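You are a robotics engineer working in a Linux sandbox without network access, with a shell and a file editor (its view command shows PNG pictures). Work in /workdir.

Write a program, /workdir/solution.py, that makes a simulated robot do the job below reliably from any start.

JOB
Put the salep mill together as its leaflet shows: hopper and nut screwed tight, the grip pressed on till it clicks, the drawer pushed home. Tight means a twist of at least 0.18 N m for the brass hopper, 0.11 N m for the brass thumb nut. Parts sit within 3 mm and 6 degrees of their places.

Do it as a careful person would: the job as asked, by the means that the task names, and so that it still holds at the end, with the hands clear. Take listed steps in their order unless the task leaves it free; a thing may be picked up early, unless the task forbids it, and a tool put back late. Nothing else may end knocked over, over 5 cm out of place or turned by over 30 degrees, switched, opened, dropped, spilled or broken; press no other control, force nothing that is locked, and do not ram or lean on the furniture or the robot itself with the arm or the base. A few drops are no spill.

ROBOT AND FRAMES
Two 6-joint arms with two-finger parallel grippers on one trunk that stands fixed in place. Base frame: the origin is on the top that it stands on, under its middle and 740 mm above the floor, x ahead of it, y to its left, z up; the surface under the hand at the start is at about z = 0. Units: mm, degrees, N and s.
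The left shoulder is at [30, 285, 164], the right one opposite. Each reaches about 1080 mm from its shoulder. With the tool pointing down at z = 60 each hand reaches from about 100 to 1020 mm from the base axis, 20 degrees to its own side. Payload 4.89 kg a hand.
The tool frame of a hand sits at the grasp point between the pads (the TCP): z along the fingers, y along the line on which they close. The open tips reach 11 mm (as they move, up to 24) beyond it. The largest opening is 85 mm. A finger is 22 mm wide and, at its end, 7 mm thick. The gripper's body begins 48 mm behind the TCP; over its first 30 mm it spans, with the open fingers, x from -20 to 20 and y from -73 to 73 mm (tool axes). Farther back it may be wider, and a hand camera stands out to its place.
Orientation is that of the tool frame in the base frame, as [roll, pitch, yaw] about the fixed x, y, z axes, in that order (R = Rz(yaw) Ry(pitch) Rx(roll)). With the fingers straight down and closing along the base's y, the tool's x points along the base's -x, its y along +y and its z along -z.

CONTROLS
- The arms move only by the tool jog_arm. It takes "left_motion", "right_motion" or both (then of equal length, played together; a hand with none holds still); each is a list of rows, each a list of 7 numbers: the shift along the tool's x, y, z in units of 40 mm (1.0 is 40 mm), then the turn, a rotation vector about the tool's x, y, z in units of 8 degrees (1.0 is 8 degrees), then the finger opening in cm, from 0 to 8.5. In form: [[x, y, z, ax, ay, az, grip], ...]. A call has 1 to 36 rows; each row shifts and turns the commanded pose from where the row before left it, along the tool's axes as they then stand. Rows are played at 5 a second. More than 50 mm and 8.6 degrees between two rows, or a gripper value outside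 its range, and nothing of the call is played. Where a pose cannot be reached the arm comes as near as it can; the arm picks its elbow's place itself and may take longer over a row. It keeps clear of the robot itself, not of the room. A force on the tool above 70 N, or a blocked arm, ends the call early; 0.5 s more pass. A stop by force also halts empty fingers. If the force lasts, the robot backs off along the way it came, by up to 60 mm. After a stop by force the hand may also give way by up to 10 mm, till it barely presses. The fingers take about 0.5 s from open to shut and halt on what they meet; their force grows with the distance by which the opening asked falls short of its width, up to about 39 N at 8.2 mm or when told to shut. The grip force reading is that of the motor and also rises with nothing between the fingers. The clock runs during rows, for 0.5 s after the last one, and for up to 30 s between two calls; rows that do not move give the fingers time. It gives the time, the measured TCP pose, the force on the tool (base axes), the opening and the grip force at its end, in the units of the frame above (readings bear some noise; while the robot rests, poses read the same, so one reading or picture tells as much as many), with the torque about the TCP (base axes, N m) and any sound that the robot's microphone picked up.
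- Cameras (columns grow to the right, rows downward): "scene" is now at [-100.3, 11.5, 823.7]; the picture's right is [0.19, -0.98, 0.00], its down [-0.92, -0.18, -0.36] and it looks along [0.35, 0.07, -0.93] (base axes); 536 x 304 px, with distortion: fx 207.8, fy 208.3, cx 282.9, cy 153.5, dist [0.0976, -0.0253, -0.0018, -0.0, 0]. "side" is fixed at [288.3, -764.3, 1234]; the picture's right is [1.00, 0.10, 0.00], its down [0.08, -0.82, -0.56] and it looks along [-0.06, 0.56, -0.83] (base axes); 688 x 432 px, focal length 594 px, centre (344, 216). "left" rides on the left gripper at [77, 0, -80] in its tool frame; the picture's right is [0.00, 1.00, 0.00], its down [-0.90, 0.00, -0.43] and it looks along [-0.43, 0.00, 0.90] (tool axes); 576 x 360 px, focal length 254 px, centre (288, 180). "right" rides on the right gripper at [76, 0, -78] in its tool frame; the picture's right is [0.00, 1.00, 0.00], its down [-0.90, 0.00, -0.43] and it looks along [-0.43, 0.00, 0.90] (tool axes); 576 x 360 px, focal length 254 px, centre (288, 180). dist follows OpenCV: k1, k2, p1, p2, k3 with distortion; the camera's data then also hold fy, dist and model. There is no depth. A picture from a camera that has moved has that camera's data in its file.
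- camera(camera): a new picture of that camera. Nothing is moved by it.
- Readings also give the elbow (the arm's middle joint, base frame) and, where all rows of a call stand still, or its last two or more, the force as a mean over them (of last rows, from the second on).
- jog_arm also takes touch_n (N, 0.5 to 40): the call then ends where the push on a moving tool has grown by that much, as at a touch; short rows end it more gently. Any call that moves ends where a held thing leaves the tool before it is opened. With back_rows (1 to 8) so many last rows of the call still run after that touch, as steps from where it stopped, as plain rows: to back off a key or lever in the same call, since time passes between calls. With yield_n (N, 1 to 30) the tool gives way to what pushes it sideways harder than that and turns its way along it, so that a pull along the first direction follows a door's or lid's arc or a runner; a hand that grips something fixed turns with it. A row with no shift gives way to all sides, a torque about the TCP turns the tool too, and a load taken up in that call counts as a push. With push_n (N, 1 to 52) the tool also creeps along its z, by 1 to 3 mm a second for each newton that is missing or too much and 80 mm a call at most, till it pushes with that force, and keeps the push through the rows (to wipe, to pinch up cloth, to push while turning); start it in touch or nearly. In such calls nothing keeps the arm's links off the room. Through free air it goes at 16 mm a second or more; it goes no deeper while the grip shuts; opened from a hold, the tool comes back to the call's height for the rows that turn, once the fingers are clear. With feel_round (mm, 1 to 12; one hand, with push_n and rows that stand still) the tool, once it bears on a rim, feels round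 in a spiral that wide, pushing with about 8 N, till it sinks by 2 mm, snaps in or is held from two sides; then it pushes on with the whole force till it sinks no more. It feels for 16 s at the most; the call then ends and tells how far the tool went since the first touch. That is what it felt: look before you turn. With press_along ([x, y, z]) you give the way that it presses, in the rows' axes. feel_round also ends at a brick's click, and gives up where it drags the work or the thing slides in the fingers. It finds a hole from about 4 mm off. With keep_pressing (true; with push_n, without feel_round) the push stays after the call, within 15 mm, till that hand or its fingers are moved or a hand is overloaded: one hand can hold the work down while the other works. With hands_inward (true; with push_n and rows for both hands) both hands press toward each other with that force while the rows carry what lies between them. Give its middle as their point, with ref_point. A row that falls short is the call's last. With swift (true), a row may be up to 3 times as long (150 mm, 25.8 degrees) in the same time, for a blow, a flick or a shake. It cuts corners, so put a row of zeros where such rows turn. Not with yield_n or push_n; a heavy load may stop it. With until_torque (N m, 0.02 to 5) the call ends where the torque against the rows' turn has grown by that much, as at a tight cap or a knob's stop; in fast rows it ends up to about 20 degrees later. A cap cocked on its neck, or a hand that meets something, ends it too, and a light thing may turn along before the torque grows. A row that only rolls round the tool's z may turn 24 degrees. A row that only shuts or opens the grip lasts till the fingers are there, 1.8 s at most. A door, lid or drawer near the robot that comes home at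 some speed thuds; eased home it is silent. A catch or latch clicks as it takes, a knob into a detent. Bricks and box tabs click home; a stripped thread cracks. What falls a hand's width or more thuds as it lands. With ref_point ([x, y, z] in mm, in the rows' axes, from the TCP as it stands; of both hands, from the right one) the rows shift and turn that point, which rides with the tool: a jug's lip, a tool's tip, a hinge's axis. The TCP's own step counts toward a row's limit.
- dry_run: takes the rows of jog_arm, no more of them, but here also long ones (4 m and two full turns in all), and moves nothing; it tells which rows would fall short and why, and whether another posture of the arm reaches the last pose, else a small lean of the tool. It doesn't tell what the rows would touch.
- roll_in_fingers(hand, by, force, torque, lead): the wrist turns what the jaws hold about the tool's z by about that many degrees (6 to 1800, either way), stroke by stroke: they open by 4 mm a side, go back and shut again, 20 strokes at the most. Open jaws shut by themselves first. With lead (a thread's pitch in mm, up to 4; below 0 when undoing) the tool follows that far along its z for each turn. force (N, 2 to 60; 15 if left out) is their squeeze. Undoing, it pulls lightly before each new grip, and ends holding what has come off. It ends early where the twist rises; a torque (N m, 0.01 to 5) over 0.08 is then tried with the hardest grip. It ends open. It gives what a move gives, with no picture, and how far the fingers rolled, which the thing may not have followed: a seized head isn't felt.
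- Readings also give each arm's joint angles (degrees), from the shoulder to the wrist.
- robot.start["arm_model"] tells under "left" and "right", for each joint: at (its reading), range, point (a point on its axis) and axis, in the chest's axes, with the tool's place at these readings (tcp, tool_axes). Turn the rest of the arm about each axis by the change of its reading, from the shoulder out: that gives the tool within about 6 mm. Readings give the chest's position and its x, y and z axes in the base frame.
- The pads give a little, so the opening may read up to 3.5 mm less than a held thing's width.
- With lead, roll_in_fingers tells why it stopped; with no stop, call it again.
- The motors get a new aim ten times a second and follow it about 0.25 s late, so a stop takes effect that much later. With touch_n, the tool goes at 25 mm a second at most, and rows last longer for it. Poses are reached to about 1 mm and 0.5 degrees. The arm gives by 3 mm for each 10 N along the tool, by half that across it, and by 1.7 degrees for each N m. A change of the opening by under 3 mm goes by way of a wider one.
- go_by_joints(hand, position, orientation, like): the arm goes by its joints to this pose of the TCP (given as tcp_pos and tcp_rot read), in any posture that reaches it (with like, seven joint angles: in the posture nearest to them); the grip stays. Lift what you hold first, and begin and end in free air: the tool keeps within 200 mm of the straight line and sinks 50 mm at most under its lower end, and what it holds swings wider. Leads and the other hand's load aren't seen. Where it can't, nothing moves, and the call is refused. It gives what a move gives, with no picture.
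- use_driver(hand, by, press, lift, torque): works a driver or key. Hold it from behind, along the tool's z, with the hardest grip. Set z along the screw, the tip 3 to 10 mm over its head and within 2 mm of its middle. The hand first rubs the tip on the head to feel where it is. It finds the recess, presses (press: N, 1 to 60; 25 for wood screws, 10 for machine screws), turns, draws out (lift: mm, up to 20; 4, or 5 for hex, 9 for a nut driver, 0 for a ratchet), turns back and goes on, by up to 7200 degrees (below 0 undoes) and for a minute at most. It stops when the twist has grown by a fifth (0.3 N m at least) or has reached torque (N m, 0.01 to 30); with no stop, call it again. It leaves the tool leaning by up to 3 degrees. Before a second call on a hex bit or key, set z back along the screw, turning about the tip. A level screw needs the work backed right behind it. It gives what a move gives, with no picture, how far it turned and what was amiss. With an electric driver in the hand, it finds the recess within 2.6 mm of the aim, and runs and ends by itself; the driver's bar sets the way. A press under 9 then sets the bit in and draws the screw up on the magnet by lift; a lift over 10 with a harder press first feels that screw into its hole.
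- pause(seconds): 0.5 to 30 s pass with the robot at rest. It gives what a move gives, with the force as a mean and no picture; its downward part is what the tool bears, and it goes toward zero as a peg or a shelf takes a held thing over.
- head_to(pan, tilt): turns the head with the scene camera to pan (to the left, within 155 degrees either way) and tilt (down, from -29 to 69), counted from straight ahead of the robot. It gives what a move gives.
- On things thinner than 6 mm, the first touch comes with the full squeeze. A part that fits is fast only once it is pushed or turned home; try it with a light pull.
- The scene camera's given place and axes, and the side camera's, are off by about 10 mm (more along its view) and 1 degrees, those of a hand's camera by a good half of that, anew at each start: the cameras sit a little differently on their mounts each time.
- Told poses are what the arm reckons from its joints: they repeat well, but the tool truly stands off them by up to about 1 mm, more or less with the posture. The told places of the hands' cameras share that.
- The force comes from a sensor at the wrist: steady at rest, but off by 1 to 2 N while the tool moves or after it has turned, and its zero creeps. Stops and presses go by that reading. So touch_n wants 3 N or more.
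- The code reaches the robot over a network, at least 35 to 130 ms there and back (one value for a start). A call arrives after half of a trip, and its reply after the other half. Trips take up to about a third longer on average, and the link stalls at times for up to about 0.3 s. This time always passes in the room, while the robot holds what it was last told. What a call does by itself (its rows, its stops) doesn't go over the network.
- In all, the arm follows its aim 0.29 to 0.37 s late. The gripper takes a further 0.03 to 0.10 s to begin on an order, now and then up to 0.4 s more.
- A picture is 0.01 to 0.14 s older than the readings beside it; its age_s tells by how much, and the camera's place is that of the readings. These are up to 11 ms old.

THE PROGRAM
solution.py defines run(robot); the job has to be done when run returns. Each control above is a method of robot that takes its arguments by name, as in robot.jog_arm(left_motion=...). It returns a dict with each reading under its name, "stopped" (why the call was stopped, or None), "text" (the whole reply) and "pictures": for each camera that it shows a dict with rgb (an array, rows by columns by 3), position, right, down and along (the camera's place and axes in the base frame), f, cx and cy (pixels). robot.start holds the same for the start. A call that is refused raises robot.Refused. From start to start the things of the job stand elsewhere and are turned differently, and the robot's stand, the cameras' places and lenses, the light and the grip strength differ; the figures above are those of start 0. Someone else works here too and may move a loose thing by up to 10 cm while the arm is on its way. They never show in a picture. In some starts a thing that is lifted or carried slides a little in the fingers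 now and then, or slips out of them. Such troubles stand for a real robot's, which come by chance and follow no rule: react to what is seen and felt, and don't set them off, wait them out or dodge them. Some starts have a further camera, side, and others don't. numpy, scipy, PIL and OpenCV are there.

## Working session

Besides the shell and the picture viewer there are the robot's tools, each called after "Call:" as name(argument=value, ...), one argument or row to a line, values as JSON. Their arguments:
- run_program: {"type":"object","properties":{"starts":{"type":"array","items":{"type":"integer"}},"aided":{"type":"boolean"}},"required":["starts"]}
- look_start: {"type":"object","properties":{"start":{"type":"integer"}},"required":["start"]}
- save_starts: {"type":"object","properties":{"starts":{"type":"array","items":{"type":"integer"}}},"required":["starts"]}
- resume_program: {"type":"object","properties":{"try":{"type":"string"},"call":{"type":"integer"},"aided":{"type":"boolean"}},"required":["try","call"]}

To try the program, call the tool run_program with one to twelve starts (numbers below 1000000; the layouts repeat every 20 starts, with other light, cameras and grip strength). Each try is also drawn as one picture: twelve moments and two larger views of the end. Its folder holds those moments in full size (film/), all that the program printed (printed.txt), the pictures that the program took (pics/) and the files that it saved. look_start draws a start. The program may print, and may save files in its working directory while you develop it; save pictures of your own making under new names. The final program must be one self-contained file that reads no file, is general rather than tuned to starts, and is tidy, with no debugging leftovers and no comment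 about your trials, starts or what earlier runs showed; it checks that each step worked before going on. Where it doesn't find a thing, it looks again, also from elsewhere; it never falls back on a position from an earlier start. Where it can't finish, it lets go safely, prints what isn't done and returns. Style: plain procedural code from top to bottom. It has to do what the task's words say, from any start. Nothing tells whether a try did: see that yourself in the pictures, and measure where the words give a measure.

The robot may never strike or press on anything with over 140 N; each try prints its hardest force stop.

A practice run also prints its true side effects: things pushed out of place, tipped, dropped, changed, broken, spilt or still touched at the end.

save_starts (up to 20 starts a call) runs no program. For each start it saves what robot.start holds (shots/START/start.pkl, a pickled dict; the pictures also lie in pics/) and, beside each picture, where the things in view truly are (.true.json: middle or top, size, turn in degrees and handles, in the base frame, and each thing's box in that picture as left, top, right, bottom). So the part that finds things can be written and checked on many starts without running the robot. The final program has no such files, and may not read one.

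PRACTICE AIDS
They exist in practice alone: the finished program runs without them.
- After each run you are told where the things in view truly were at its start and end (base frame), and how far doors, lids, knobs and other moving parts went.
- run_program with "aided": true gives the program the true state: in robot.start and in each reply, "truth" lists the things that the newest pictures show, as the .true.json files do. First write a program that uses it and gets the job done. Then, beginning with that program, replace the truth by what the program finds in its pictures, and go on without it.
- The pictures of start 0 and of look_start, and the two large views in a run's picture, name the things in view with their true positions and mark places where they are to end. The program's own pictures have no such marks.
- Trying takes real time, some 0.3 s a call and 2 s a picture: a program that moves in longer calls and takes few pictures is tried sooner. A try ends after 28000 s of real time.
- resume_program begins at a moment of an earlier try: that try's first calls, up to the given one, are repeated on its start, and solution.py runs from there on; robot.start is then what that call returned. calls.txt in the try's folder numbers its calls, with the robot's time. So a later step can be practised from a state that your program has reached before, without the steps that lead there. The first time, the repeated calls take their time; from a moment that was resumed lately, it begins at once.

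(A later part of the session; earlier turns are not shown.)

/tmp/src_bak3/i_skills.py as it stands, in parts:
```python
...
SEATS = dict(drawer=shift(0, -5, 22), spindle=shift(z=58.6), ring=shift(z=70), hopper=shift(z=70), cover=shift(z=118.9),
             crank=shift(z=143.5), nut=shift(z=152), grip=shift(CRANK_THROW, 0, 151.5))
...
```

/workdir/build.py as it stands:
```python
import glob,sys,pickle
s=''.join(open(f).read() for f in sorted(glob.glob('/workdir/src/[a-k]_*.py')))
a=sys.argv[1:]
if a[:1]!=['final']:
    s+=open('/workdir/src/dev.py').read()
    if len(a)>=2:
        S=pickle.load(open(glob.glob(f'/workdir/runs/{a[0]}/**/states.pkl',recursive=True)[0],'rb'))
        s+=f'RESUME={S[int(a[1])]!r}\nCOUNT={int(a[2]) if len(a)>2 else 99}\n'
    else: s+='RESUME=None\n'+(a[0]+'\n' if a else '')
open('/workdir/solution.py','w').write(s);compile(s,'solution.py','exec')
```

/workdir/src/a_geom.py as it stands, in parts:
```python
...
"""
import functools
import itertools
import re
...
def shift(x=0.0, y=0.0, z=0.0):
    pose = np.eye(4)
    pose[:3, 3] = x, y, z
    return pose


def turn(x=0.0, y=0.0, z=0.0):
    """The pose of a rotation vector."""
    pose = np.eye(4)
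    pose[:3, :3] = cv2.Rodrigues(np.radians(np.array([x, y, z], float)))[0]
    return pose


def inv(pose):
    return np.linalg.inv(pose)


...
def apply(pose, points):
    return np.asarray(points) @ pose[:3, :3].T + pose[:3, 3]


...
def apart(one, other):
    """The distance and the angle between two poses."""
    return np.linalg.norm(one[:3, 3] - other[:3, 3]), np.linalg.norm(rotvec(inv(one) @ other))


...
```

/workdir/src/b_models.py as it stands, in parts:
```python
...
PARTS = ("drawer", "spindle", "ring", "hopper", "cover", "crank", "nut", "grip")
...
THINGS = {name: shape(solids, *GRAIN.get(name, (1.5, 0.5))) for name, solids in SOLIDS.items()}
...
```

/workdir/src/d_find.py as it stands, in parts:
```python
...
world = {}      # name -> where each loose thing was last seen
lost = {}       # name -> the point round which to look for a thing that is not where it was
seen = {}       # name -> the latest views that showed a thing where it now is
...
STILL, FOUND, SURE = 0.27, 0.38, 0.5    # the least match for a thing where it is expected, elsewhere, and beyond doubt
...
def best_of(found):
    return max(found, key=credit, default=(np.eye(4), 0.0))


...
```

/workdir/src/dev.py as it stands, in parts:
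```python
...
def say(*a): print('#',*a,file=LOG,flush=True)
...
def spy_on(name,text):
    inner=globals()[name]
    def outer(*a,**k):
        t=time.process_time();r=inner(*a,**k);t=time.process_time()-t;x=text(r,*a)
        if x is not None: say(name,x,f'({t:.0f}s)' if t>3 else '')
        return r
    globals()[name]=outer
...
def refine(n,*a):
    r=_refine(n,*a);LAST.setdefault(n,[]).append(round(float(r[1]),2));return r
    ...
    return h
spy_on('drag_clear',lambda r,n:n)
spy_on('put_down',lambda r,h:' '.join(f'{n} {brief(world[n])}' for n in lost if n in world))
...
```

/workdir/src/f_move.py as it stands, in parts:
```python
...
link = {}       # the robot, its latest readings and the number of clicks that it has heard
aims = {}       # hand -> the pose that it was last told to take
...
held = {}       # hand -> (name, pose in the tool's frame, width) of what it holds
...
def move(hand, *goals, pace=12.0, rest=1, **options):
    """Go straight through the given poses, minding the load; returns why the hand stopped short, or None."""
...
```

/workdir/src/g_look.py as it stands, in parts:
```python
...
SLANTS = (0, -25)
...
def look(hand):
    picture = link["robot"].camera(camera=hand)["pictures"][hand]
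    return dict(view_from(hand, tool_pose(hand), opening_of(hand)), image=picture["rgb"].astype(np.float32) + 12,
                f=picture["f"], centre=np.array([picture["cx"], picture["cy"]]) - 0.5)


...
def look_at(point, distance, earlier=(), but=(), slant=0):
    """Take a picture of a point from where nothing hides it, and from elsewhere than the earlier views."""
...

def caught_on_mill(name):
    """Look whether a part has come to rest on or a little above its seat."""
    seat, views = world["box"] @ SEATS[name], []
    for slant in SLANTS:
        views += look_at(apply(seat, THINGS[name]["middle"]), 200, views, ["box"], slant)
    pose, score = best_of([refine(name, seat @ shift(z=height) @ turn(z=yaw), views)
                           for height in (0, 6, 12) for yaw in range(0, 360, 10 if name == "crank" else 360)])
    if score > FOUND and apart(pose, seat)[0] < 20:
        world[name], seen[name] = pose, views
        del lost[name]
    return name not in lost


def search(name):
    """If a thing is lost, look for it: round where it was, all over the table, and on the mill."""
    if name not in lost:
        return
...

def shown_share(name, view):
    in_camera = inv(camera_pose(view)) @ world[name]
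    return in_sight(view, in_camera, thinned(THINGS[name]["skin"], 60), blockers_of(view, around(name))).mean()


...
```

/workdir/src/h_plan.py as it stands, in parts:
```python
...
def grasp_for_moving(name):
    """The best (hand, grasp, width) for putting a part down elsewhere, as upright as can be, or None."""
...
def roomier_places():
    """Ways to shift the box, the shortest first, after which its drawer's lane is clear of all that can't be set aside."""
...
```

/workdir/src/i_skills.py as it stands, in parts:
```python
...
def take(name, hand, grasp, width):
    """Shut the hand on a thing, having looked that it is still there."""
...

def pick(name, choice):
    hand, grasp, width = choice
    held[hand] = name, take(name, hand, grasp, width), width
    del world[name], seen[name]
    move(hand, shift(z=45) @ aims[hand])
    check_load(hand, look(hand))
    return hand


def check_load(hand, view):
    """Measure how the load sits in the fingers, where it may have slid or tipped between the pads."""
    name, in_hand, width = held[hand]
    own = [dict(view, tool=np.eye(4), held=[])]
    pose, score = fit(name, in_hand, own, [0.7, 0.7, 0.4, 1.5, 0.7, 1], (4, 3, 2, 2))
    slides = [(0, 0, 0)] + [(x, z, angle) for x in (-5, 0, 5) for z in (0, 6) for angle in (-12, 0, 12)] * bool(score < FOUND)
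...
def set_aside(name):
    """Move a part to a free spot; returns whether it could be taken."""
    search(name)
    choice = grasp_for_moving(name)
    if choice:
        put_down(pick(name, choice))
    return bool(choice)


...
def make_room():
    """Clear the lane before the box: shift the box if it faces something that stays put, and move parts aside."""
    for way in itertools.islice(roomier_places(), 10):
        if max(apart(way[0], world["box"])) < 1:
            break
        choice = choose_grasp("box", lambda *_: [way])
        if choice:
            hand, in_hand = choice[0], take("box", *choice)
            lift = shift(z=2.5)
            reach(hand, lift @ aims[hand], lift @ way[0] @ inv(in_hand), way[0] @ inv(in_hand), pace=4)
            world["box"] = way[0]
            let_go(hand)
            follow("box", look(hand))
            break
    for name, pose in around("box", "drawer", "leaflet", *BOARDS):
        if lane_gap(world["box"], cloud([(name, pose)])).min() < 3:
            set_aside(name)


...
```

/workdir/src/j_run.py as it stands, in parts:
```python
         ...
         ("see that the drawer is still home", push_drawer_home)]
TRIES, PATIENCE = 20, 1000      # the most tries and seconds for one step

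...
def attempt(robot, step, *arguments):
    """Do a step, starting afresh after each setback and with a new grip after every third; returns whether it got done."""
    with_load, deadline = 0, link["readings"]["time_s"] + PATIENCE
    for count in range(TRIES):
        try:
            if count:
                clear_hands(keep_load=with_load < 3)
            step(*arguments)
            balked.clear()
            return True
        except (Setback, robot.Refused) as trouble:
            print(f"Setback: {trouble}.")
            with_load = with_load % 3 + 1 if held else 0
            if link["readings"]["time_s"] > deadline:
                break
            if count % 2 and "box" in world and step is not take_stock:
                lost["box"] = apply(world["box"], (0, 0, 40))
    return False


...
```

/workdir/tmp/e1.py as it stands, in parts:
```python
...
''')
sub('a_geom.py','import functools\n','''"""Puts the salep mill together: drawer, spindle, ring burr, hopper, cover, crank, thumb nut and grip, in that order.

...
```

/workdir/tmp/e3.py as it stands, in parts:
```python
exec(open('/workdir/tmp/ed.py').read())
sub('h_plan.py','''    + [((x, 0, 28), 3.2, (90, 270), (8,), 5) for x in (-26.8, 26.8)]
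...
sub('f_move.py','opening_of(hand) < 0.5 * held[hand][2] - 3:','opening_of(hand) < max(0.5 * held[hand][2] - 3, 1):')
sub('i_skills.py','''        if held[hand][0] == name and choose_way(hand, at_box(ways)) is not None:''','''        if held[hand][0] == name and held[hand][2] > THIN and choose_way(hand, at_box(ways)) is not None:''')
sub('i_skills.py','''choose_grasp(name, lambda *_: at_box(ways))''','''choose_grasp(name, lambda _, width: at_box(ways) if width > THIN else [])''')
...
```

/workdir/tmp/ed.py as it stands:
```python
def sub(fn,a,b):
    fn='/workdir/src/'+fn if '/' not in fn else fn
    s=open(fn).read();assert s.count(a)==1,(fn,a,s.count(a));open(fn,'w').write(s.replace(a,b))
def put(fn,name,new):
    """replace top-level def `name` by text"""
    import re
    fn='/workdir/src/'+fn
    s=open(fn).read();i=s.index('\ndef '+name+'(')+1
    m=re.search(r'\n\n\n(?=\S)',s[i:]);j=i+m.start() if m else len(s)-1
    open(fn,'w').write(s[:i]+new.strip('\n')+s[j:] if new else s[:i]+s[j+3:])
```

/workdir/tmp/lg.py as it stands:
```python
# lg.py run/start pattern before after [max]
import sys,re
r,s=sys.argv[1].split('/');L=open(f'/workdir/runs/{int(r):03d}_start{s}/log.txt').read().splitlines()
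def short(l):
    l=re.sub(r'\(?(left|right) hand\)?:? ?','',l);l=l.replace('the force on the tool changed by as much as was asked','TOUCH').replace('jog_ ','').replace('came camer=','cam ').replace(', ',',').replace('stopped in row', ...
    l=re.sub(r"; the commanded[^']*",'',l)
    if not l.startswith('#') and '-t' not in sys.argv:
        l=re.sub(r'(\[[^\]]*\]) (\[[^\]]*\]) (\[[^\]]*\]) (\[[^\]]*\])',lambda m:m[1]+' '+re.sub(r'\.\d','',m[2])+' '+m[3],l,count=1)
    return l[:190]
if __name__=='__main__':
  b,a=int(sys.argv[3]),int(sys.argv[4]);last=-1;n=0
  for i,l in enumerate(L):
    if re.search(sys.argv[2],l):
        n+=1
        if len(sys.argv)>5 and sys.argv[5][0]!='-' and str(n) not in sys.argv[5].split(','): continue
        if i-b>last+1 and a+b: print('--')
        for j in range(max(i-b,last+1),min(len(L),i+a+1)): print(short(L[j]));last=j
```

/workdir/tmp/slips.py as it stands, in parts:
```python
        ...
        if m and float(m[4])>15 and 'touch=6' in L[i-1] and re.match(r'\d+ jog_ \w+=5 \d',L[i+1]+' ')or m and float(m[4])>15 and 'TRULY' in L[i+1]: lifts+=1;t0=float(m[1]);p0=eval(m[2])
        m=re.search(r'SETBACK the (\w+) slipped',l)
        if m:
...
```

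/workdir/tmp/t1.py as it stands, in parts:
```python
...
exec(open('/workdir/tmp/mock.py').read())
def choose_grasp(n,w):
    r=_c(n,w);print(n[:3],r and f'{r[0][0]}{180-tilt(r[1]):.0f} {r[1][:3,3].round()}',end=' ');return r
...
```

Call:
run_program(
  starts=[120,125,128,130,131,134,137],
  aided=true,
)

```text
start 120: the program ran to its end; ended at 1034 s after 342 calls; force stops 0; side effects: none; picture: runs/022_start120/film.png
truly, at the start (base frame, mm): mill box middle [289.0, -66.0, 40.0], turned -98.0 degrees; powder drawer middle [182.0, 231.0, 26.0], turned 117.0 degrees; burr spindle middle [172.0, 145.0, 53.0], turned -95.0 degrees; ring burr middle [346.0, 95.0, 20.0], turned -86.0 degrees; hopper cover middle [132.0, -241.0, 11.0], turned 105.0 degrees; mill crank middle [148.0, -26.0, 13.0], turned 29.0 degrees; brass hopper middle [296.0, 282.0, 33.0], turned 73.0 degrees; brass thumb nut middle [437.0, -54.0, 10.0], turned -148.0 degrees; wooden grip middle [394.0, -310.0, 26.0], turned -18.0 degrees; mill leaflet middle [575.0, -49.0, 133.0], turned -90.0 degrees; burr board middle [328.0, 158.0, 16.0], turned -90.0 degrees; crank board middle [296.0, -315.0, 16.0], turned -96.0 degrees
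truly, at the end (base frame, mm): mill box middle [289.0, -67.0, 40.0], turned -91.0 degrees; powder drawer middle [274.0, -67.0, 39.0], turned -91.0 degrees; burr spindle middle [288.0, -66.0, 112.0], turned 81.0 degrees; ring burr middle [288.0, -66.0, 80.0], turned -90.0 degrees; hopper cover middle [289.0, -67.0, 130.0], turned 7.0 degrees; mill crank middle [288.0, -102.0, 155.0], turned -91.0 degrees; brass hopper middle [289.0, -67.0, 98.0], turned 67.0 degrees; brass thumb nut middle [288.0, -67.0, 163.0], turned 28.0 degrees; wooden grip middle [288.0, -139.0, 169.0], turned 26.0 degrees; crank board middle [296.0, -315.0, 16.0], turned -96.0 degrees
Setback: the hopper has moved.
The mill is put together.

start 125: the program ran to its end; ended at 1075 s after 371 calls; force stops 0; side effects: none; picture: runs/022_start125/film.png
truly, at the start (base frame, mm): mill box middle [314.0, 93.0, 40.0], turned -91.0 degrees; powder drawer middle [381.0, 389.0, 27.0], turned 130.0 degrees; burr spindle middle [201.0, 257.0, 53.0], turned 6.0 degrees; ring burr middle [398.0, 224.0, 20.0], turned -116.0 degrees; hopper cover middle [379.0, -69.0, 21.0], turned 61.0 degrees; mill crank middle [232.0, -112.0, 19.0], turned 57.0 degrees; brass hopper middle [196.0, 163.0, 28.0], turned -92.0 degrees; brass thumb nut middle [535.0, -157.0, 10.0], turned -11.0 degrees; wooden grip middle [355.0, -211.0, 26.0], turned 55.0 degrees; crank board middle [378.0, -122.0, 16.0], turned -90.0 degrees; mill leaflet middle [620.0, 93.0, 133.0], turned -90.0 degrees; burr board middle [342.0, 323.0, 16.0], turned -90.0 degrees
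truly, at the end (base frame, mm): mill box middle [314.0, 93.0, 40.0], turned -91.0 degrees; powder drawer middle [386.0, -400.0, 17.0], turned -105.0 degrees; burr spindle middle [201.0, 257.0, 53.0], turned 6.0 degrees; ring burr middle [398.0, 224.0, 20.0], turned -116.0 degrees; hopper cover middle [379.0, -69.0, 21.0], turned 61.0 degrees; mill crank middle [232.0, -112.0, 19.0], turned 57.0 degrees; brass hopper middle [208.0, 115.0, 28.0], turned -67.0 degrees; brass thumb nut middle [535.0, -157.0, 10.0], turned -11.0 degrees; wooden grip middle [355.0, -211.0, 26.0], turned 55.0 degrees; burr board middle [342.0, 323.0, 16.0], turned -90.0 degrees; purple t-shirt middle [317.0, -645.0, 29.0], its own corners (two of the hem, then the upper outer ends) [[338.0, -596.0, 2.0], [332.0, -662.0, 1.0], [336.0, -728.0, 1.0], [280.0, -579.0, 1.0]], the middle of its top edge [306.0, -697.0, 24.0], 20% lying open
Setback: the hopper slipped out of the fingers.
Setback: the left hand met something on its way.
Setback: the drawer slipped out of the fingers.
Setback: the drawer slipped out of the fingers.
Setback: the drawer has moved.
Setback: the drawer or a thing near it has moved.
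Setback: the left hand met something on its way.
Setback: the left hand met something on its way.
Setback: the left hand met something on its way.
Setback: the drawer slipped out of the fingers.
Setback: the drawer slipped out of the fingers.
Setback: the drawer slipped out of the fingers.
Setback: the right hand met something on its way.
Setback: the right hand met something on its way.
Setback: the right hand met something on its way.
Setback: the right hand met something on its way.
Setback: the left hand met something on its way.
Setback: the left hand met something on its way.
Setback: the right hand met something on its way.
Setback: the right hand met something on its way.
Not done: slide the drawer in; push the drawer home; stand the spindle in the box; seat the ring burr; set the hopper on; screw the hopper tight; put the cover on; put the crank on; set the nut on; screw the nut tight; press the grip on; see that the drawer is still home.

start 128: the program ran to its end; ended at 847 s after 317 calls; force stops 0; side effects: none; picture: runs/022_start128/film.png
truly, at the start (base frame, mm): mill box middle [317.0, 52.0, 40.0], turned -76.0 degrees; powder drawer middle [201.0, 231.0, 22.0], turned -67.0 degrees; burr spindle middle [427.0, 312.0, 63.0], turned 68.0 degrees; ring burr middle [352.0, 295.0, 20.0], turned 175.0 degrees; hopper cover middle [531.0, -281.0, 11.0], turned -55.0 degrees; mill crank middle [273.0, -191.0, 23.0], turned 18.0 degrees; brass hopper middle [370.0, 220.0, 38.0], turned -105.0 degrees; brass thumb nut middle [474.0, 3.0, 10.0], turned -154.0 degrees; wooden grip middle [411.0, -288.0, 26.0], turned 168.0 degrees; crank board middle [364.0, -218.0, 16.0], turned -93.0 degrees; burr board middle [378.0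, 258.0, 16.0], turned -90.0 degrees; mill leaflet middle [625.0, 26.0, 133.0], turned -89.0 degrees
truly, at the end (base frame, mm): mill box middle [319.0, 53.0, 40.0], turned -76.0 degrees; powder drawer middle [305.0, 51.0, 39.0], turned -76.0 degrees; burr spindle middle [319.0, 54.0, 112.0], turned -85.0 degrees; ring burr middle [319.0, 53.0, 80.0], turned 104.0 degrees; hopper cover middle [319.0, 54.0, 130.0], turned -41.0 degrees; mill crank middle [328.0, 19.0, 155.0], turned -76.0 degrees; brass hopper middle [319.0, 53.0, 98.0], turned -145.0 degrees; brass thumb nut middle [319.0, 53.0, 163.0], turned -62.0 degrees; wooden grip middle [337.0, -17.0, 169.0], turned -121.0 degrees; burr board middle [378.0, 258.0, 16.0], turned -90.0 degrees
Setback: the nut has moved.
The mill is put together.

start 130: the program ran to its end; ended at 1160 s after 403 calls; force stops 0; side effects: none; picture: runs/022_start130/film.png
truly, at the start (base frame, mm): mill box middle [338.0, 55.0, 40.0], turned -90.0 degrees; powder drawer middle [233.0, 359.0, 27.0], turned 165.0 degrees; burr spindle middle [357.0, 420.0, 53.0], turned -114.0 degrees; ring burr middle [466.0, 80.0, 10.0], turned 179.0 degrees; hopper cover middle [394.0, -100.0, 21.0], turned 8.0 degrees; mill crank middle [211.0, 52.0, 13.0], turned 42.0 degrees; brass hopper middle [310.0, 248.0, 38.0], turned 34.0 degrees; brass thumb nut middle [421.0, -281.0, 20.0], turned 161.0 degrees; wooden grip middle [328.0, -282.0, 26.0], turned -160.0 degrees; mill leaflet middle [630.0, 16.0, 133.0], turned -90.0 degrees; burr board middle [349.0, 293.0, 16.0], turned -73.0 degrees; crank board middle [343.0, -186.0, 16.0], turned -94.0 degrees
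truly, at the end (base frame, mm): mill box middle [340.0, 55.0, 40.0], turned -91.0 degrees; powder drawer middle [326.0, 56.0, 39.0], turned -90.0 degrees; burr spindle middle [340.0, 55.0, 112.0], turned 141.0 degrees; ring burr middle [339.0, 56.0, 80.0], turned -91.0 degrees; hopper cover middle [340.0, 55.0, 130.0], turned 0.0 degrees; mill crank middle [339.0, 19.0, 155.0], turned -91.0 degrees; brass hopper middle [340.0, 55.0, 98.0], turned 0.0 degrees; brass thumb nut middle [340.0, 55.0, 163.0], turned 77.0 degrees; wooden grip middle [339.0, -17.0, 168.0], turned -101.0 degrees; burr board middle [349.0, 293.0, 16.0], turned -73.0 degrees
Setback: the crank slipped out of the fingers.
Setback: the drawer slipped out of the fingers.
Setback: the crank slipped out of the fingers.
Setback: the crank slipped out of the fingers.
Setback: the crank slipped out of the fingers.
The mill is put together.

start 131: the program ran to its end; ended at 1024 s after 340 calls; force stops 0; side effects: none; picture: runs/022_start131/film.png
truly, at the start (base frame, mm): mill box middle [288.0, 43.0, 40.0], turned -90.0 degrees; powder drawer middle [198.0, 408.0, 27.0], turned 153.0 degrees; burr spindle middle [400.0, 224.0, 63.0], turned -37.0 degrees; ring burr middle [404.0, 51.0, 10.0], turned 54.0 degrees; hopper cover middle [263.0, -154.0, 21.0], turned 8.0 degrees; mill crank middle [154.0, -14.0, 13.0], turned -154.0 degrees; brass hopper middle [120.0, 223.0, 28.0], turned 114.0 degrees; brass thumb nut middle [189.0, -252.0, 20.0], turned -101.0 degrees; wooden grip middle [175.0, -171.0, 26.0], turned 99.0 degrees; mill leaflet middle [580.0, 23.0, 133.0], turned -92.0 degrees; crank board middle [297.0, -218.0, 16.0], turned -85.0 degrees;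 burr board middle [306.0, 287.0, 16.0], turned -100.0 degrees
truly, at the end (base frame, mm): mill box middle [284.0, 47.0, 40.0], turned -96.0 degrees; powder drawer middle [269.0, 48.0, 39.0], turned -95.0 degrees; burr spindle middle [283.0, 47.0, 112.0], turned -44.0 degrees; ring burr middle [284.0, 47.0, 80.0], turned 84.0 degrees; hopper cover middle [284.0, 46.0, 130.0], turned 5.0 degrees; mill crank middle [279.0, 11.0, 155.0], turned -97.0 degrees; brass hopper middle [284.0, 47.0, 98.0], turned 157.0 degrees; brass thumb nut middle [283.0, 47.0, 163.0], turned -159.0 degrees; wooden grip middle [275.0, -25.0, 169.0], turned 107.0 degrees; burr board middle [306.0, 287.0, 16.0], turned -100.0 degrees
The mill is put together.

start 134: the program ran to its end; ended at 884 s after 315 calls; force stops 0; side effects: none; picture: runs/022_start134/film.png
truly, at the start (base frame, mm): mill box middle [345.0, 47.0, 40.0], turned -76.0 degrees; powder drawer middle [304.0, 381.0, 24.0], turned -60.0 degrees; burr spindle middle [239.0, 217.0, 63.0], turned 109.0 degrees; ring burr middle [152.0, 181.0, 10.0], turned -54.0 degrees; hopper cover middle [268.0, -127.0, 21.0], turned 17.0 degrees; mill crank middle [155.0, -22.0, 13.0], turned 174.0 degrees; brass hopper middle [149.0, 73.0, 28.0], turned -101.0 degrees; brass thumb nut middle [315.0, -285.0, 20.0], turned -28.0 degrees; wooden grip middle [428.0, -283.0, 16.0], turned 155.0 degrees; mill leaflet middle [580.0, -5.0, 133.0], turned -91.0 degrees; crank board middle [284.0, -195.0, 16.0], turned -96.0 degrees; burr board middle [328.0, 258.0, 16.0], turned -90.0 degrees
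truly, at the end (base frame, mm): mill box middle [345.0, 48.0, 40.0], turned -77.0 degrees; powder drawer middle [331.0, 45.0, 39.0], turned -76.0 degrees; burr spindle middle [345.0, 48.0, 112.0], turned -144.0 degrees; ring burr middle [345.0, 48.0, 80.0], turned 103.0 degrees; hopper cover middle [345.0, 47.0, 130.0], turned 9.0 degrees; mill crank middle [354.0, 13.0, 155.0], turned -75.0 degrees; brass hopper middle [345.0, 48.0, 98.0], turned -24.0 degrees; brass thumb nut middle [345.0, 48.0, 163.0], turned 68.0 degrees; wooden grip middle [363.0, -22.0, 169.0], turned -179.0 degrees
Setback: the drawer has moved.
Setback: the drawer or a thing near it has moved.
The mill is put together.

start 137: the program ran to its end; ended at 858 s after 333 calls; force stops 0; side effects: none; picture: runs/022_start137/film.png
truly, at the start (base frame, mm): mill box middle [305.0, -9.0, 40.0], turned -132.0 degrees; powder drawer middle [446.0, 220.0, 27.0], turned 23.0 degrees; burr spindle middle [486.0, 338.0, 53.0], turned -169.0 degrees; ring burr middle [546.0, 247.0, 10.0], turned 97.0 degrees; hopper cover middle [401.0, -170.0, 21.0], turned -172.0 degrees; mill crank middle [495.0, -334.0, 13.0], turned -173.0 degrees; brass hopper middle [246.0, 143.0, 38.0], turned -28.0 degrees; brass thumb nut middle [255.0, -256.0, 20.0], turned -108.0 degrees; wooden grip middle [392.0, -276.0, 26.0], turned -54.0 degrees; mill leaflet middle [620.0, -7.0, 133.0], turned -90.0 degrees; crank board middle [378.0, -222.0, 16.0], turned -90.0 degrees; burr board middle [378.0, 208.0, 16.0], turned -90.0 degrees
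truly, at the end (base frame, mm): mill box middle [304.0, -10.0, 40.0], turned -131.0 degrees; powder drawer middle [293.0, -1.0, 39.0], turned -131.0 degrees; burr spindle middle [305.0, -9.0, 112.0], turned 160.0 degrees; ring burr middle [304.0, -10.0, 80.0], turned 50.0 degrees; hopper cover middle [305.0, -9.0, 130.0], turned -124.0 degrees; mill crank middle [281.0, -36.0, 155.0], turned -131.0 degrees; brass hopper middle [304.0, -10.0, 98.0], turned -89.0 degrees; brass thumb nut middle [305.0, -9.0, 163.0], turned 153.0 degrees; wooden grip middle [258.0, -64.0, 169.0], turned -8.0 degrees
Setback: the drawer has moved.
The mill is put together.
```

```bash
cd /workdir && python tmp/lg.py 22/125 "SETBACK|choose_grasp|^# load|put_down|TOUCH" 0 0 | sed 's/left_/L/; s/right/R/; s/touch=//; s/choose_grasp/CG/; s/SETBACK the/!!/; s/out of the fingers//; s/something on its way//' | cut -c1-125
```

```text
# CG hopper left [0.0,0.0,51.6] y180.0 t180.0 [-35. 158. 130.  -0.   0.  38.] (10s)
# load hopper [0.68,0.68] [0.0,-0.3,0.0] [0.2,-0.1,-0.0]  ERR [0.1,-0.1,-0.2] true y-92.0 t0
# !! hopper slipped  
# CG drawer left [0.0,-26.0,33.8] y90.0 t180.0 [ 20. 205. 121.  -0.   1.  20.] 
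# load drawer [0.51,0.52] [0.5,-0.2,0.0] [0.6,0.1,0.2]  ERR [0.4,0.4,-1.4] true y130.0 t0
# load drawer [0.47,0.56] [0.8,-0.1,-1.7] [-1.4,0.6,-0.1]  ERR [-0.2,-0.1,0.7] true y-91.0 t1
# !! met  
# !! drawer slipped  
# CG drawer left [0.0,-26.0,33.8] y-90.0 t180.0 [ 35. 300. 112.  -0.  -0.  78.] 
# !! drawer slipped  
# CG drawer left [0.0,-26.0,33.8] y-90.0 t180.0 [ 34. 300. 112.  -0.   0.  80.] 
# !! drawer has moved 
# CG drawer left [0.0,-26.0,33.8] y-90.0 t180.0 [  38.  235.  110.   -1.   -2. -104.] 
# !! drawer or a thing near it has moved 
# CG drawer left [0.0,-26.0,33.8] y-90.0 t180.0 [ 28. 246. 109.  -2.  -0.  85.] 
# load drawer [0.55,0.56] [0.0,-0.1,0.3] [0.4,-0.2,-0.0]  ERR [-0.5,-0.8,1.1] true y23.0 t0
# load drawer [0.58,0.58] [-0.3,0.1,0.1] [-0.5,-0.3,-0.1]  ERR [-0.3,-0.1,0.9] true y-91.0 t1
# !! met  
# load drawer [0.58,0.58] [-0.1,0.1,0.1] [-0.3,-0.0,0.0]  ERR [-0.4,0.5,0.8] true y-91.0 t0
# !! met  
# load drawer [0.58,0.59] [-0.3,0.1,-0.1] [-0.1,-0.2,0.0]  ERR [-1.0,0.1,-0.1] true y-91.0 t0
# !! met  
# put_down drawer [346.4,356.5,10.3] y-44.7 t0.1 
# CG drawer R [0.0,-26.0,33.8] y-90.0 t180.0 [ 61. 691. 121.  -0.   1. -15.] 
# load drawer [0.62,0.64] [0.0,0.8,0.3] [-0.7,-0.1,-0.1]  ERR [-1.8,-0.8,0.6] true y-45.0 t0
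# !! drawer slipped  
# CG drawer R [0.0,-26.0,33.8] y90.0 t180.0 [ 61. 653. 123.   0.   1. 158.] 
# !! drawer slipped  
# CG drawer R [0.0,-26.0,33.8] y-90.0 t180.0 [ 61. 648. 122.  -0.   0. -24.] 
# !! drawer slipped  
# CG drawer R [0.0,-26.0,33.8] y90.0 t180.0 [ 62. 645. 122.  -0.   0. 156.] 
# load drawer [0.56,0.57] [0.6,0.3,-0.3] [-0.3,0.5,-0.4]  ERR [-0.9,0.1,-0.1] true y-52.0 t0
# load drawer [0.58,0.57] [0.2,0.1,-0.2] [-0.3,0.2,-0.0]  ERR [0.3,-0.2,0.4] true y-92.0 t0
# !! met  
# load drawer [0.59,0.59] [0.1,-0.0,-0.1] [0.1,0.2,-0.0]  ERR [0.3,-0.4,0.1] true y-91.0 t1
# !! met  
# load drawer [0.54,0.54] [-0.6,0.2,0.9] [-0.7,-2.0,0.2]  ERR [0.0,0.3,0.5] true y-92.0 t3
# !! met  
# put_down drawer [346.7,-397.4,2.1] y75.1 t0.3 (3s)
# CG drawer R [-0.0,-28.0,33.6] y90.0 t168.0 [-21. 240. 127.  12.  -1.   6.] (5s)
# load drawer [0.6,0.59] [0.3,-0.2,0.1] [-0.4,0.4,-0.1]  ERR [-0.9,0.7,0.3] true y75.0 t0
# load drawer [0.49,0.58] [-1.6,0.4,1.9] [-1.1,-3.7,0.0]  ERR [0.3,-0.4,0.4] true y-91.0 t4
# !! met  
# put_down drawer [331.5,-337.9,2.4] y74.7 t0.4 
# CG drawer left [0.0,-24.0,33.6] y90.0 t168.0 [-62. 681.  92.  -8.   9.  47.] (4s)
# load drawer [0.53,0.51] [-0.0,-0.4,-0.7] [-0.2,0.1,0.4]  ERR [0.4,0.4,0.3] true y75.0 t0
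# load drawer [0.56,0.56] [0.1,-0.0,-0.3] [0.0,-0.1,-0.2]  ERR [-0.5,-0.0,-0.2] true y-91.0 t1
# !! met  
# load drawer [0.56,0.56] [0.0,-0.0,-0.0] [-0.0,-0.0,-0.0]  ERR [-0.7,0.1,-0.1] true y-91.0 t1
# !! met  
# put_down drawer [451.4,157.1,9.1] y75.0 t0.2 
# CG drawer R [0.0,-26.0,33.8] y-90.0 t180.0 [ 43. 592. 112.  -0.   0. 123.] (4s)
# load drawer [0.6,0.61] [-0.1,0.0,0.4] [-0.2,-0.3,-0.0]  ERR [1.7,0.3,1.3] true y75.0 t0
# load drawer [0.61,0.63] [-0.4,-0.1,0.4] [0.3,-0.1,0.0]  ERR [-1.8,0.0,0.7] true y-91.0 t1
# !! met  
# load drawer [0.62,0.62] [-0.2,-0.0,0.2] [0.1,-0.1,-0.1]  ERR [-2.0,-0.1,1.1] true y-91.0 t1
# !! met  
# put_down drawer [393.8,-401.5,1.2] y-104.9 t0.2 
```

```bash
cd /workdir && python tmp/lg.py 22/125 "SETBACK the hopper" 4 8 | cut -c1-170;  python tmp/lg.py 22/125 "SETBACK the left hand met" 3 6 1| cut -c1-170; python tmp/lg.py 22/125 "SETBACK the drawer slipped" 4 0 2,4,5 | cut -c1-170; python tmp/lg.py 22/130 "SETBACK the crank slipped" 3 0 | cut -c1-150
```

```text
--
45 left_=5 145.3 [196.0,163.0,95.9] [179,0,-176] [0.2,-0.2,-2.0] 57.3 30.6 
46 cam left 145.3       view 18
# load hopper [0.68,0.68] [0.0,-0.3,0.0] [0.2,-0.1,-0.0]  ERR [0.1,-0.1,-0.2] true y-92.0 t0
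47 left_=5 151.7 [195.1,163.2,182.2] [180,0,-176] [0.3,0.1,-1.2] 0.0 24.3 ['ST 5 the held thing left the tool']
# SETBACK the hopper slipped out of the fingers 
# choose_grasp drawer left [0.0,-26.0,33.8] y90.0 t180.0 [ 20. 205. 121.  -0.   1.  20.] 
48 left_=11 157.0 [392.8,399.3,156.0] [179,0,-140] [0.8,0.4,-0.2] 67.2 0.1 
49 cam left 157.0       view 19
# follow drawer [0.52] d0.9 [373.5,383.1,10.0] y129.8 t0.0 ERR [-0.6,-0.1,-0.0] true y130.0 t0 
# follow ring [0.49,0.55,0.55,0.55] d1.4 [399.1,224.0,10.0] y64.1 t0.0 ERR [1.1,-0.0,0.0] true y-116.0 t0 
50 left_=8 161.8 [393.1,399.7,78.8] [179,0,-140] [0.9,1.1,0.0] 67.2 0.1 
51 cam left 161.8       view 20
# follow drawer [0.5] d1.5 [374.0,384.0,8.9] y130.0 t0.4 ERR [-0.2,0.7,-1.1] true y130.0 t0 
--
# follow box [0.81] d0.5 [313.3,93.2,0.0] y-91.2 t0.0 ERR [-0.7,0.2,0.0] true y-91.0 t0 
59 left_=7 180.2 [183.4,95.6,95.6] [-179,0,-1] [-2.2,-3.8,-1.0] 57.9 30.6 
60 left_=10 touch=6 181.6 [183.5,95.5,88.1] [-179,0,-1] [0.1,0.1,1.3] 57.9 30.9 ['ST 4 TOUCH']
# SETBACK the met something on its way 
61 left_=4 183.2 [183.9,95.3,163.4] [-178,0,-1] [0.1,-0.1,-0.8] 57.9 31.0 
62 left_=25 189.3 [419.9,455.7,405.2] [144,-0,-175] [1.7,2.2,0.7] 57.9 30.6 
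63 right=20 194.2 [313.1,92.4,260.0] [-180,0,-120] [1.5,0.4,3.1] 60.0 0.0 
64 cam right 194.2       view 23
# spot box [313.6,93.0,0.0] y-91.2 t0.0 0.83 ERR [-0.4,-0.0,0.0] true y-91.0 t0 
65 right=20 199.6 [418.9,-456.3,406.0] [-145,-0,174] [0.2,2.4,0.7] 60.0 0.1 
--
# follow drawer [0.52] d0.3 [454.4,563.5,0.0] y23.3 t0.0 ERR [-1.0,0.2,0.0] true y23.0 t0 
102 left_=9 touch=6 355.3 [464.3,539.2,33.9] [-179,0,-66] [0.3,-0.4,0.4] 66.9 0.1 
103 left_=3 356.9 [464.3,539.2,34.2] [-179,0,-66] [0.4,-0.3,0.1] 57.9 30.8 
104 left_=5 359.3 [464.3,539.2,78.7] [-179,0,-66] [0.0,-0.3,-0.8] 0.0 24.7 ['ST 5 the held thing left the tool']
# SETBACK the drawer slipped out of the fingers 
--
# follow drawer [0.42,0.43,0.46] d0.2 [325.6,320.8,10.0] y-51.1 t0.0 ERR [-0.4,0.1,0.0] true y-51.0 t0 
198 right=9 touch=6 625.6 [305.8,304.6,43.7] [179,-0,38] [-0.4,-0.8,-0.6] 66.9 0.1 
199 right=3 627.2 [305.8,304.6,43.9] [179,-0,38] [0.5,-0.3,-0.1] 57.9 31.0 
200 right=5 629.4 [305.5,304.4,88.6] [180,-0,38] [-1.2,0.3,0.0] 0.0 24.4 ['ST 5 the held thing left the tool']
# SETBACK the drawer slipped out of the fingers 
--
# follow drawer [0.62] d0.4 [319.9,317.5,10.0] y-52.0 t0.0 ERR [-1.2,-0.1,0.0] true y-52.0 t0 
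214 right=9 touch=6 672.1 [299.3,301.4,43.4] [-179,0,-142] [0.5,0.3,-0.1] 67.2 0.0 
215 right=3 673.7 [299.3,301.3,43.8] [-179,0,-142] [-0.1,0.2,-0.5] 57.9 30.8 
216 right=5 675.8 [299.5,301.3,88.5] [-179,0,-142] [0.5,0.4,-0.3] 0.0 22.2 ['ST 5 the held thing left the tool']
# SETBACK the drawer slipped out of the fingers 
--
54 cam left 183.9       view 20
# load crank [0.79,0.8] [0.2,0.2,-0.3] [-0.2,-0.2,-0.1]  ERR [-1.2,-1.5,0.4] true y42.0 t0
55 left_=5 188.6 [182.8,26.5,156.3] [179,0,41] [-0.2,0.2,-0.1] 0.0 16.3 
# SETBACK the crank slipped out of the fingers 
--
231 left_=10 touch=6 633.0 [127.1,-8.1,25.7] [-179,-0,141] [0.1,-0.1,0.3] 31.6 0.2 
232 left_=3 634.5 [127.1,-8.1,25.7] [-180,-0,141] [-0.1,-0.1,0.2] 22.1 22.1 
233 left_=5 636.6 [126.9,-7.6,70.5] [-179,-0,141] [0.0,0.2,0.0] 0.0 17.6 ['ST 5 the held thing left the tool']
# SETBACK the crank slipped out of the fingers 
--
# load crank [0.72,0.75] [-0.1,0.1,0.0] [-0.1,-0.4,0.3]  ERR [-0.3,-0.2,0.4] true y140.0 t0
252 right=7 696.0 [126.5,-5.9,204.4] [-179,0,-39] [-0.4,0.1,-0.8] 22.1 21.8 
253 right=19 699.0 [243.6,40.5,203.5] [179,-0,-121] [1.0,-1.1,-2.7] 0.0 15.9 ['heard: thud','ST 13 the held thing left the tool']
# SETBACK the crank slipped out of the fingers 
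--
268 left_=9 touch=6 734.1 [199.9,19.0,25.8] [180,0,87] [0.0,0.4,-0.1] 31.9 0.0 
269 left_=3 735.6 [199.9,19.0,25.9] [180,0,87] [-0.2,0.3,0.6] 22.1 22.1 
270 left_=5 737.3 [199.9,18.6,70.5] [180,0,87] [0.0,0.0,-0.4] 0.0 17.5 
# SETBACK the crank slipped out of the fingers 
```

```bash
cd /workdir && python - <<'E'
import glob,re,collections
C=collections.Counter();N=collections.Counter()
for f in sorted(glob.glob('/workdir/runs/01[5-9]_*/log.txt')+glob.glob('/workdir/runs/02*_*/log.txt')):
    L=open(f).read().splitlines();k=0;n=0
    for i,l in enumerate(L):
        if 'SETBACK' in l and 'slipped' in l and not any('INJECT' in x for x in L[i-6:i]):
            J=[x for x in L[:i] if ' jog_ ' in x];h=J[-1].split()[2][:4]
            J=[x for x in J if x.split()[2][:4]==h]
            P=[eval(re.findall(r'\[[^\]]*\]',x)[0]) for x in J[-2:]]
            dz=P[1][2]-P[0][2];dxy=((P[1][0]-P[0][0])**2+(P[1][1]-P[0][1])**2)**.5
            t='up' if dz>10 and dxy<10 else 'down' if dz<-1 and dxy<10 else 'side' if dxy>=10 else 'still'
            C[t+('T' if 'touch' in J[-1] else '')+('P' if 'push' in J[-1] else '')]+=1;n+=1
    N[n]+=1
print(C,sorted(N.items()))
E
```

```text
Counter({'up': 29, 'side': 13, 'down': 3, 'downT': 1}) [(0, 38), (1, 5), (2, 4), (3, 2), (5, 1), (6, 1), (7, 1), (9, 1)]
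```

```bash
cd /workdir && export OMP_NUM_THREADS=1 OPENBLAS_NUM_THREADS=1 && cat > tmp/e4.py <<'E'
exec(open('/workdir/tmp/ed.py').read())
put('g_look.py','caught_on_mill','''
def caught_on_mill(name):
    """Look whether a part has come to rest on its way into its seat."""
    if name == "drawer":
        offsets = [shift(y=-out) for out in range(40, 90, 6)]
    else:
        offsets = [shift(z=height) @ turn(z=yaw) for height in (0, 6, 12) for yaw in range(0, 360, 10 if name == "crank" else 360)]
    places, views = [world["box"] @ SEATS[name] @ offset for offset in offsets], []
    for slant in SLANTS:
        views += look_at(apply(places[len(places) // 2], THINGS[name]["middle"]), 200, views, ["box"], slant)
    pose, score = best_of([refine(name, place, views) for place in places])
    if score > FOUND and min(apart(pose, place)[0] for place in places) < 15:
        world[name], seen[name] = pose, views
        del lost[name]
    return name not in lost
''')
sub('g_look.py','''def shown_share(''','''def search_all(name):
    """Look for all that is lost, since it may lie in the way; the named thing has to be found."""
    for other in sorted(set(lost) - {name}):
        with contextlib.suppress(Setback):
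            search(other)
    search(name)


def shown_share(''')
sub('a_geom.py','import functools\n','import contextlib\nimport functools\n')
sub('i_skills.py','''    search(name)
    choice = grasp_for_moving(name)''','''    search_all(name)
    choice = grasp_for_moving(name)''')
sub('i_skills.py','''        search(name)
        choice = choose_grasp''','''        search_all(name)
        choice = choose_grasp''')
sub('i_skills.py','''    for way in itertools.islice(roomier_places(), 10):''','''    search_all("box")
    for way in itertools.islice(roomier_places(), 10):''')
put('i_skills.py','pick','''
def pick(name, choice):
    """Take a part and lift it, first drawing it out if it reaches into the drawer's opening."""
    hand, grasp, width = choice
    held[hand] = name, take(name, hand, grasp, width), width
    x, y, z = apply(inv(world["box"]) @ world.pop(name), THINGS[name]["point"]).T
    depth = y[(np.abs(x) < 32) & (y < 40) & (z < 60)].max(initial=-52) + 52
    del seen[name]
    if depth:
        move(hand, world["box"] @ shift(y=-depth - 4) @ inv(world["box"]) @ aims[hand], pace=6)
    move(hand, shift(z=45) @ aims[hand])
    check_load(hand, look(hand))
    return hand
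''')
sub('j_run.py','TRIES, PATIENCE = 20, 1000 ','TRIES, PATIENCE = 30, 2000 ')
sub('j_run.py','''            if count % 2 and "box" in world and step is not take_stock:
                lost["box"] = apply(world["box"], (0, 0, 40))
''','''            doubted = ("box",) * (count % 2) + PARTS * (count % 8 == 7) if step is not take_stock else ()
            lost.update({name: apply(world[name], THINGS[name]["middle"]) for name in doubted if name in world})
''')
sub('j_run.py','''    """Do a step, starting afresh after each setback and with a new grip after every third; returns whether it got done."""''','''    """Do a step, afresh after each setback, now and then with a new grip or a new look; returns whether it got done."""''')
E
python tmp/e4.py; python build.py; timeout 500 python tmp/mock.py 5 1 12 | cut -c1-200; grep -n "^# STEP" runs/022_start125/log.txt | head -3
```

```text
5: hop l0 (10s) dra l0 spi l0 (8s) rin l25 (18s) hop l0 cov l0 (10s) cra r12 nut r0 gri r0 (4s) The mill is put together.    sim 343s cpu 73s armgap 37  [0. 0.]
1: box l0 dra l0 spi l0 rin l25 (6s) hop l0 cov l0 cra r0 nut r0 gri r0 The mill is put together.    sim 339s cpu 27s armgap 30  [49. 24.]
12: dra l0 spi None spi l90 spi l70 rin l25 (9s) hop l0 cov r0 cra r12 nut r0 gri r0 The mill is put together.    sim 359s cpu 32s armgap 37  [0. 0.]
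3:# STEP take_stock call 2 t 2.4
52:# STEP slide_drawer_in call 38 t 101.8
503:# STEP clear_hands call 358 t 1039.3
```

```bash
cd /workdir && python - <<'E'
exec(open('/workdir/tmp/ed.py').read())
sub('dev.py','''spy_on('drag_clear',''','''SLIPS=0
_call=call
def call(control,**kw):
    h=next(iter(kw)).split('_')[0]
    if SLIPS and control=='jog_arm' and len(kw)==1 and h in held and np.abs(np.array(kw[h+'_motion'])[:,:3]).sum()>0.5:
        rng=TODROP.setdefault('rng2',np.random.default_rng(int(abs(link['robot'].start['left_tcp_pos'][0])*10)+int(link['robot'].start['pictures']['left']['rgb'].sum())))
        rows=kw[h+'_motion'];n=held[h][0]
        if rng.random()<(0.25 if len(rows)>6 else 0.1) and TODROP.get('n',0)<SLIPS and TODROP.get(n,0)<1+(n in('nut','grip')) and link['robot'].n<430:
            TODROP['n']=TODROP.get('n',0)+1;TODROP[n]=TODROP.get(n,0)+1;k=int(rng.integers(len(rows)//3,len(rows)));w=min(8.5,held[h][2]/10+1.2)
            say('INJECT',n,k,len(rows));_call(control,**{h+'_motion':rows[:min(k,28)]+[r[:6]+[w] for r in rows[min(k,28):][:1]]+[[0]*6+[w]]*3+[[0]*7]*4})
            return 'dev'
    return _call(control,**kw)
spy_on('drag_clear',''')
E
python build.py "SLIPS=7"
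```

```text
(no output)
```

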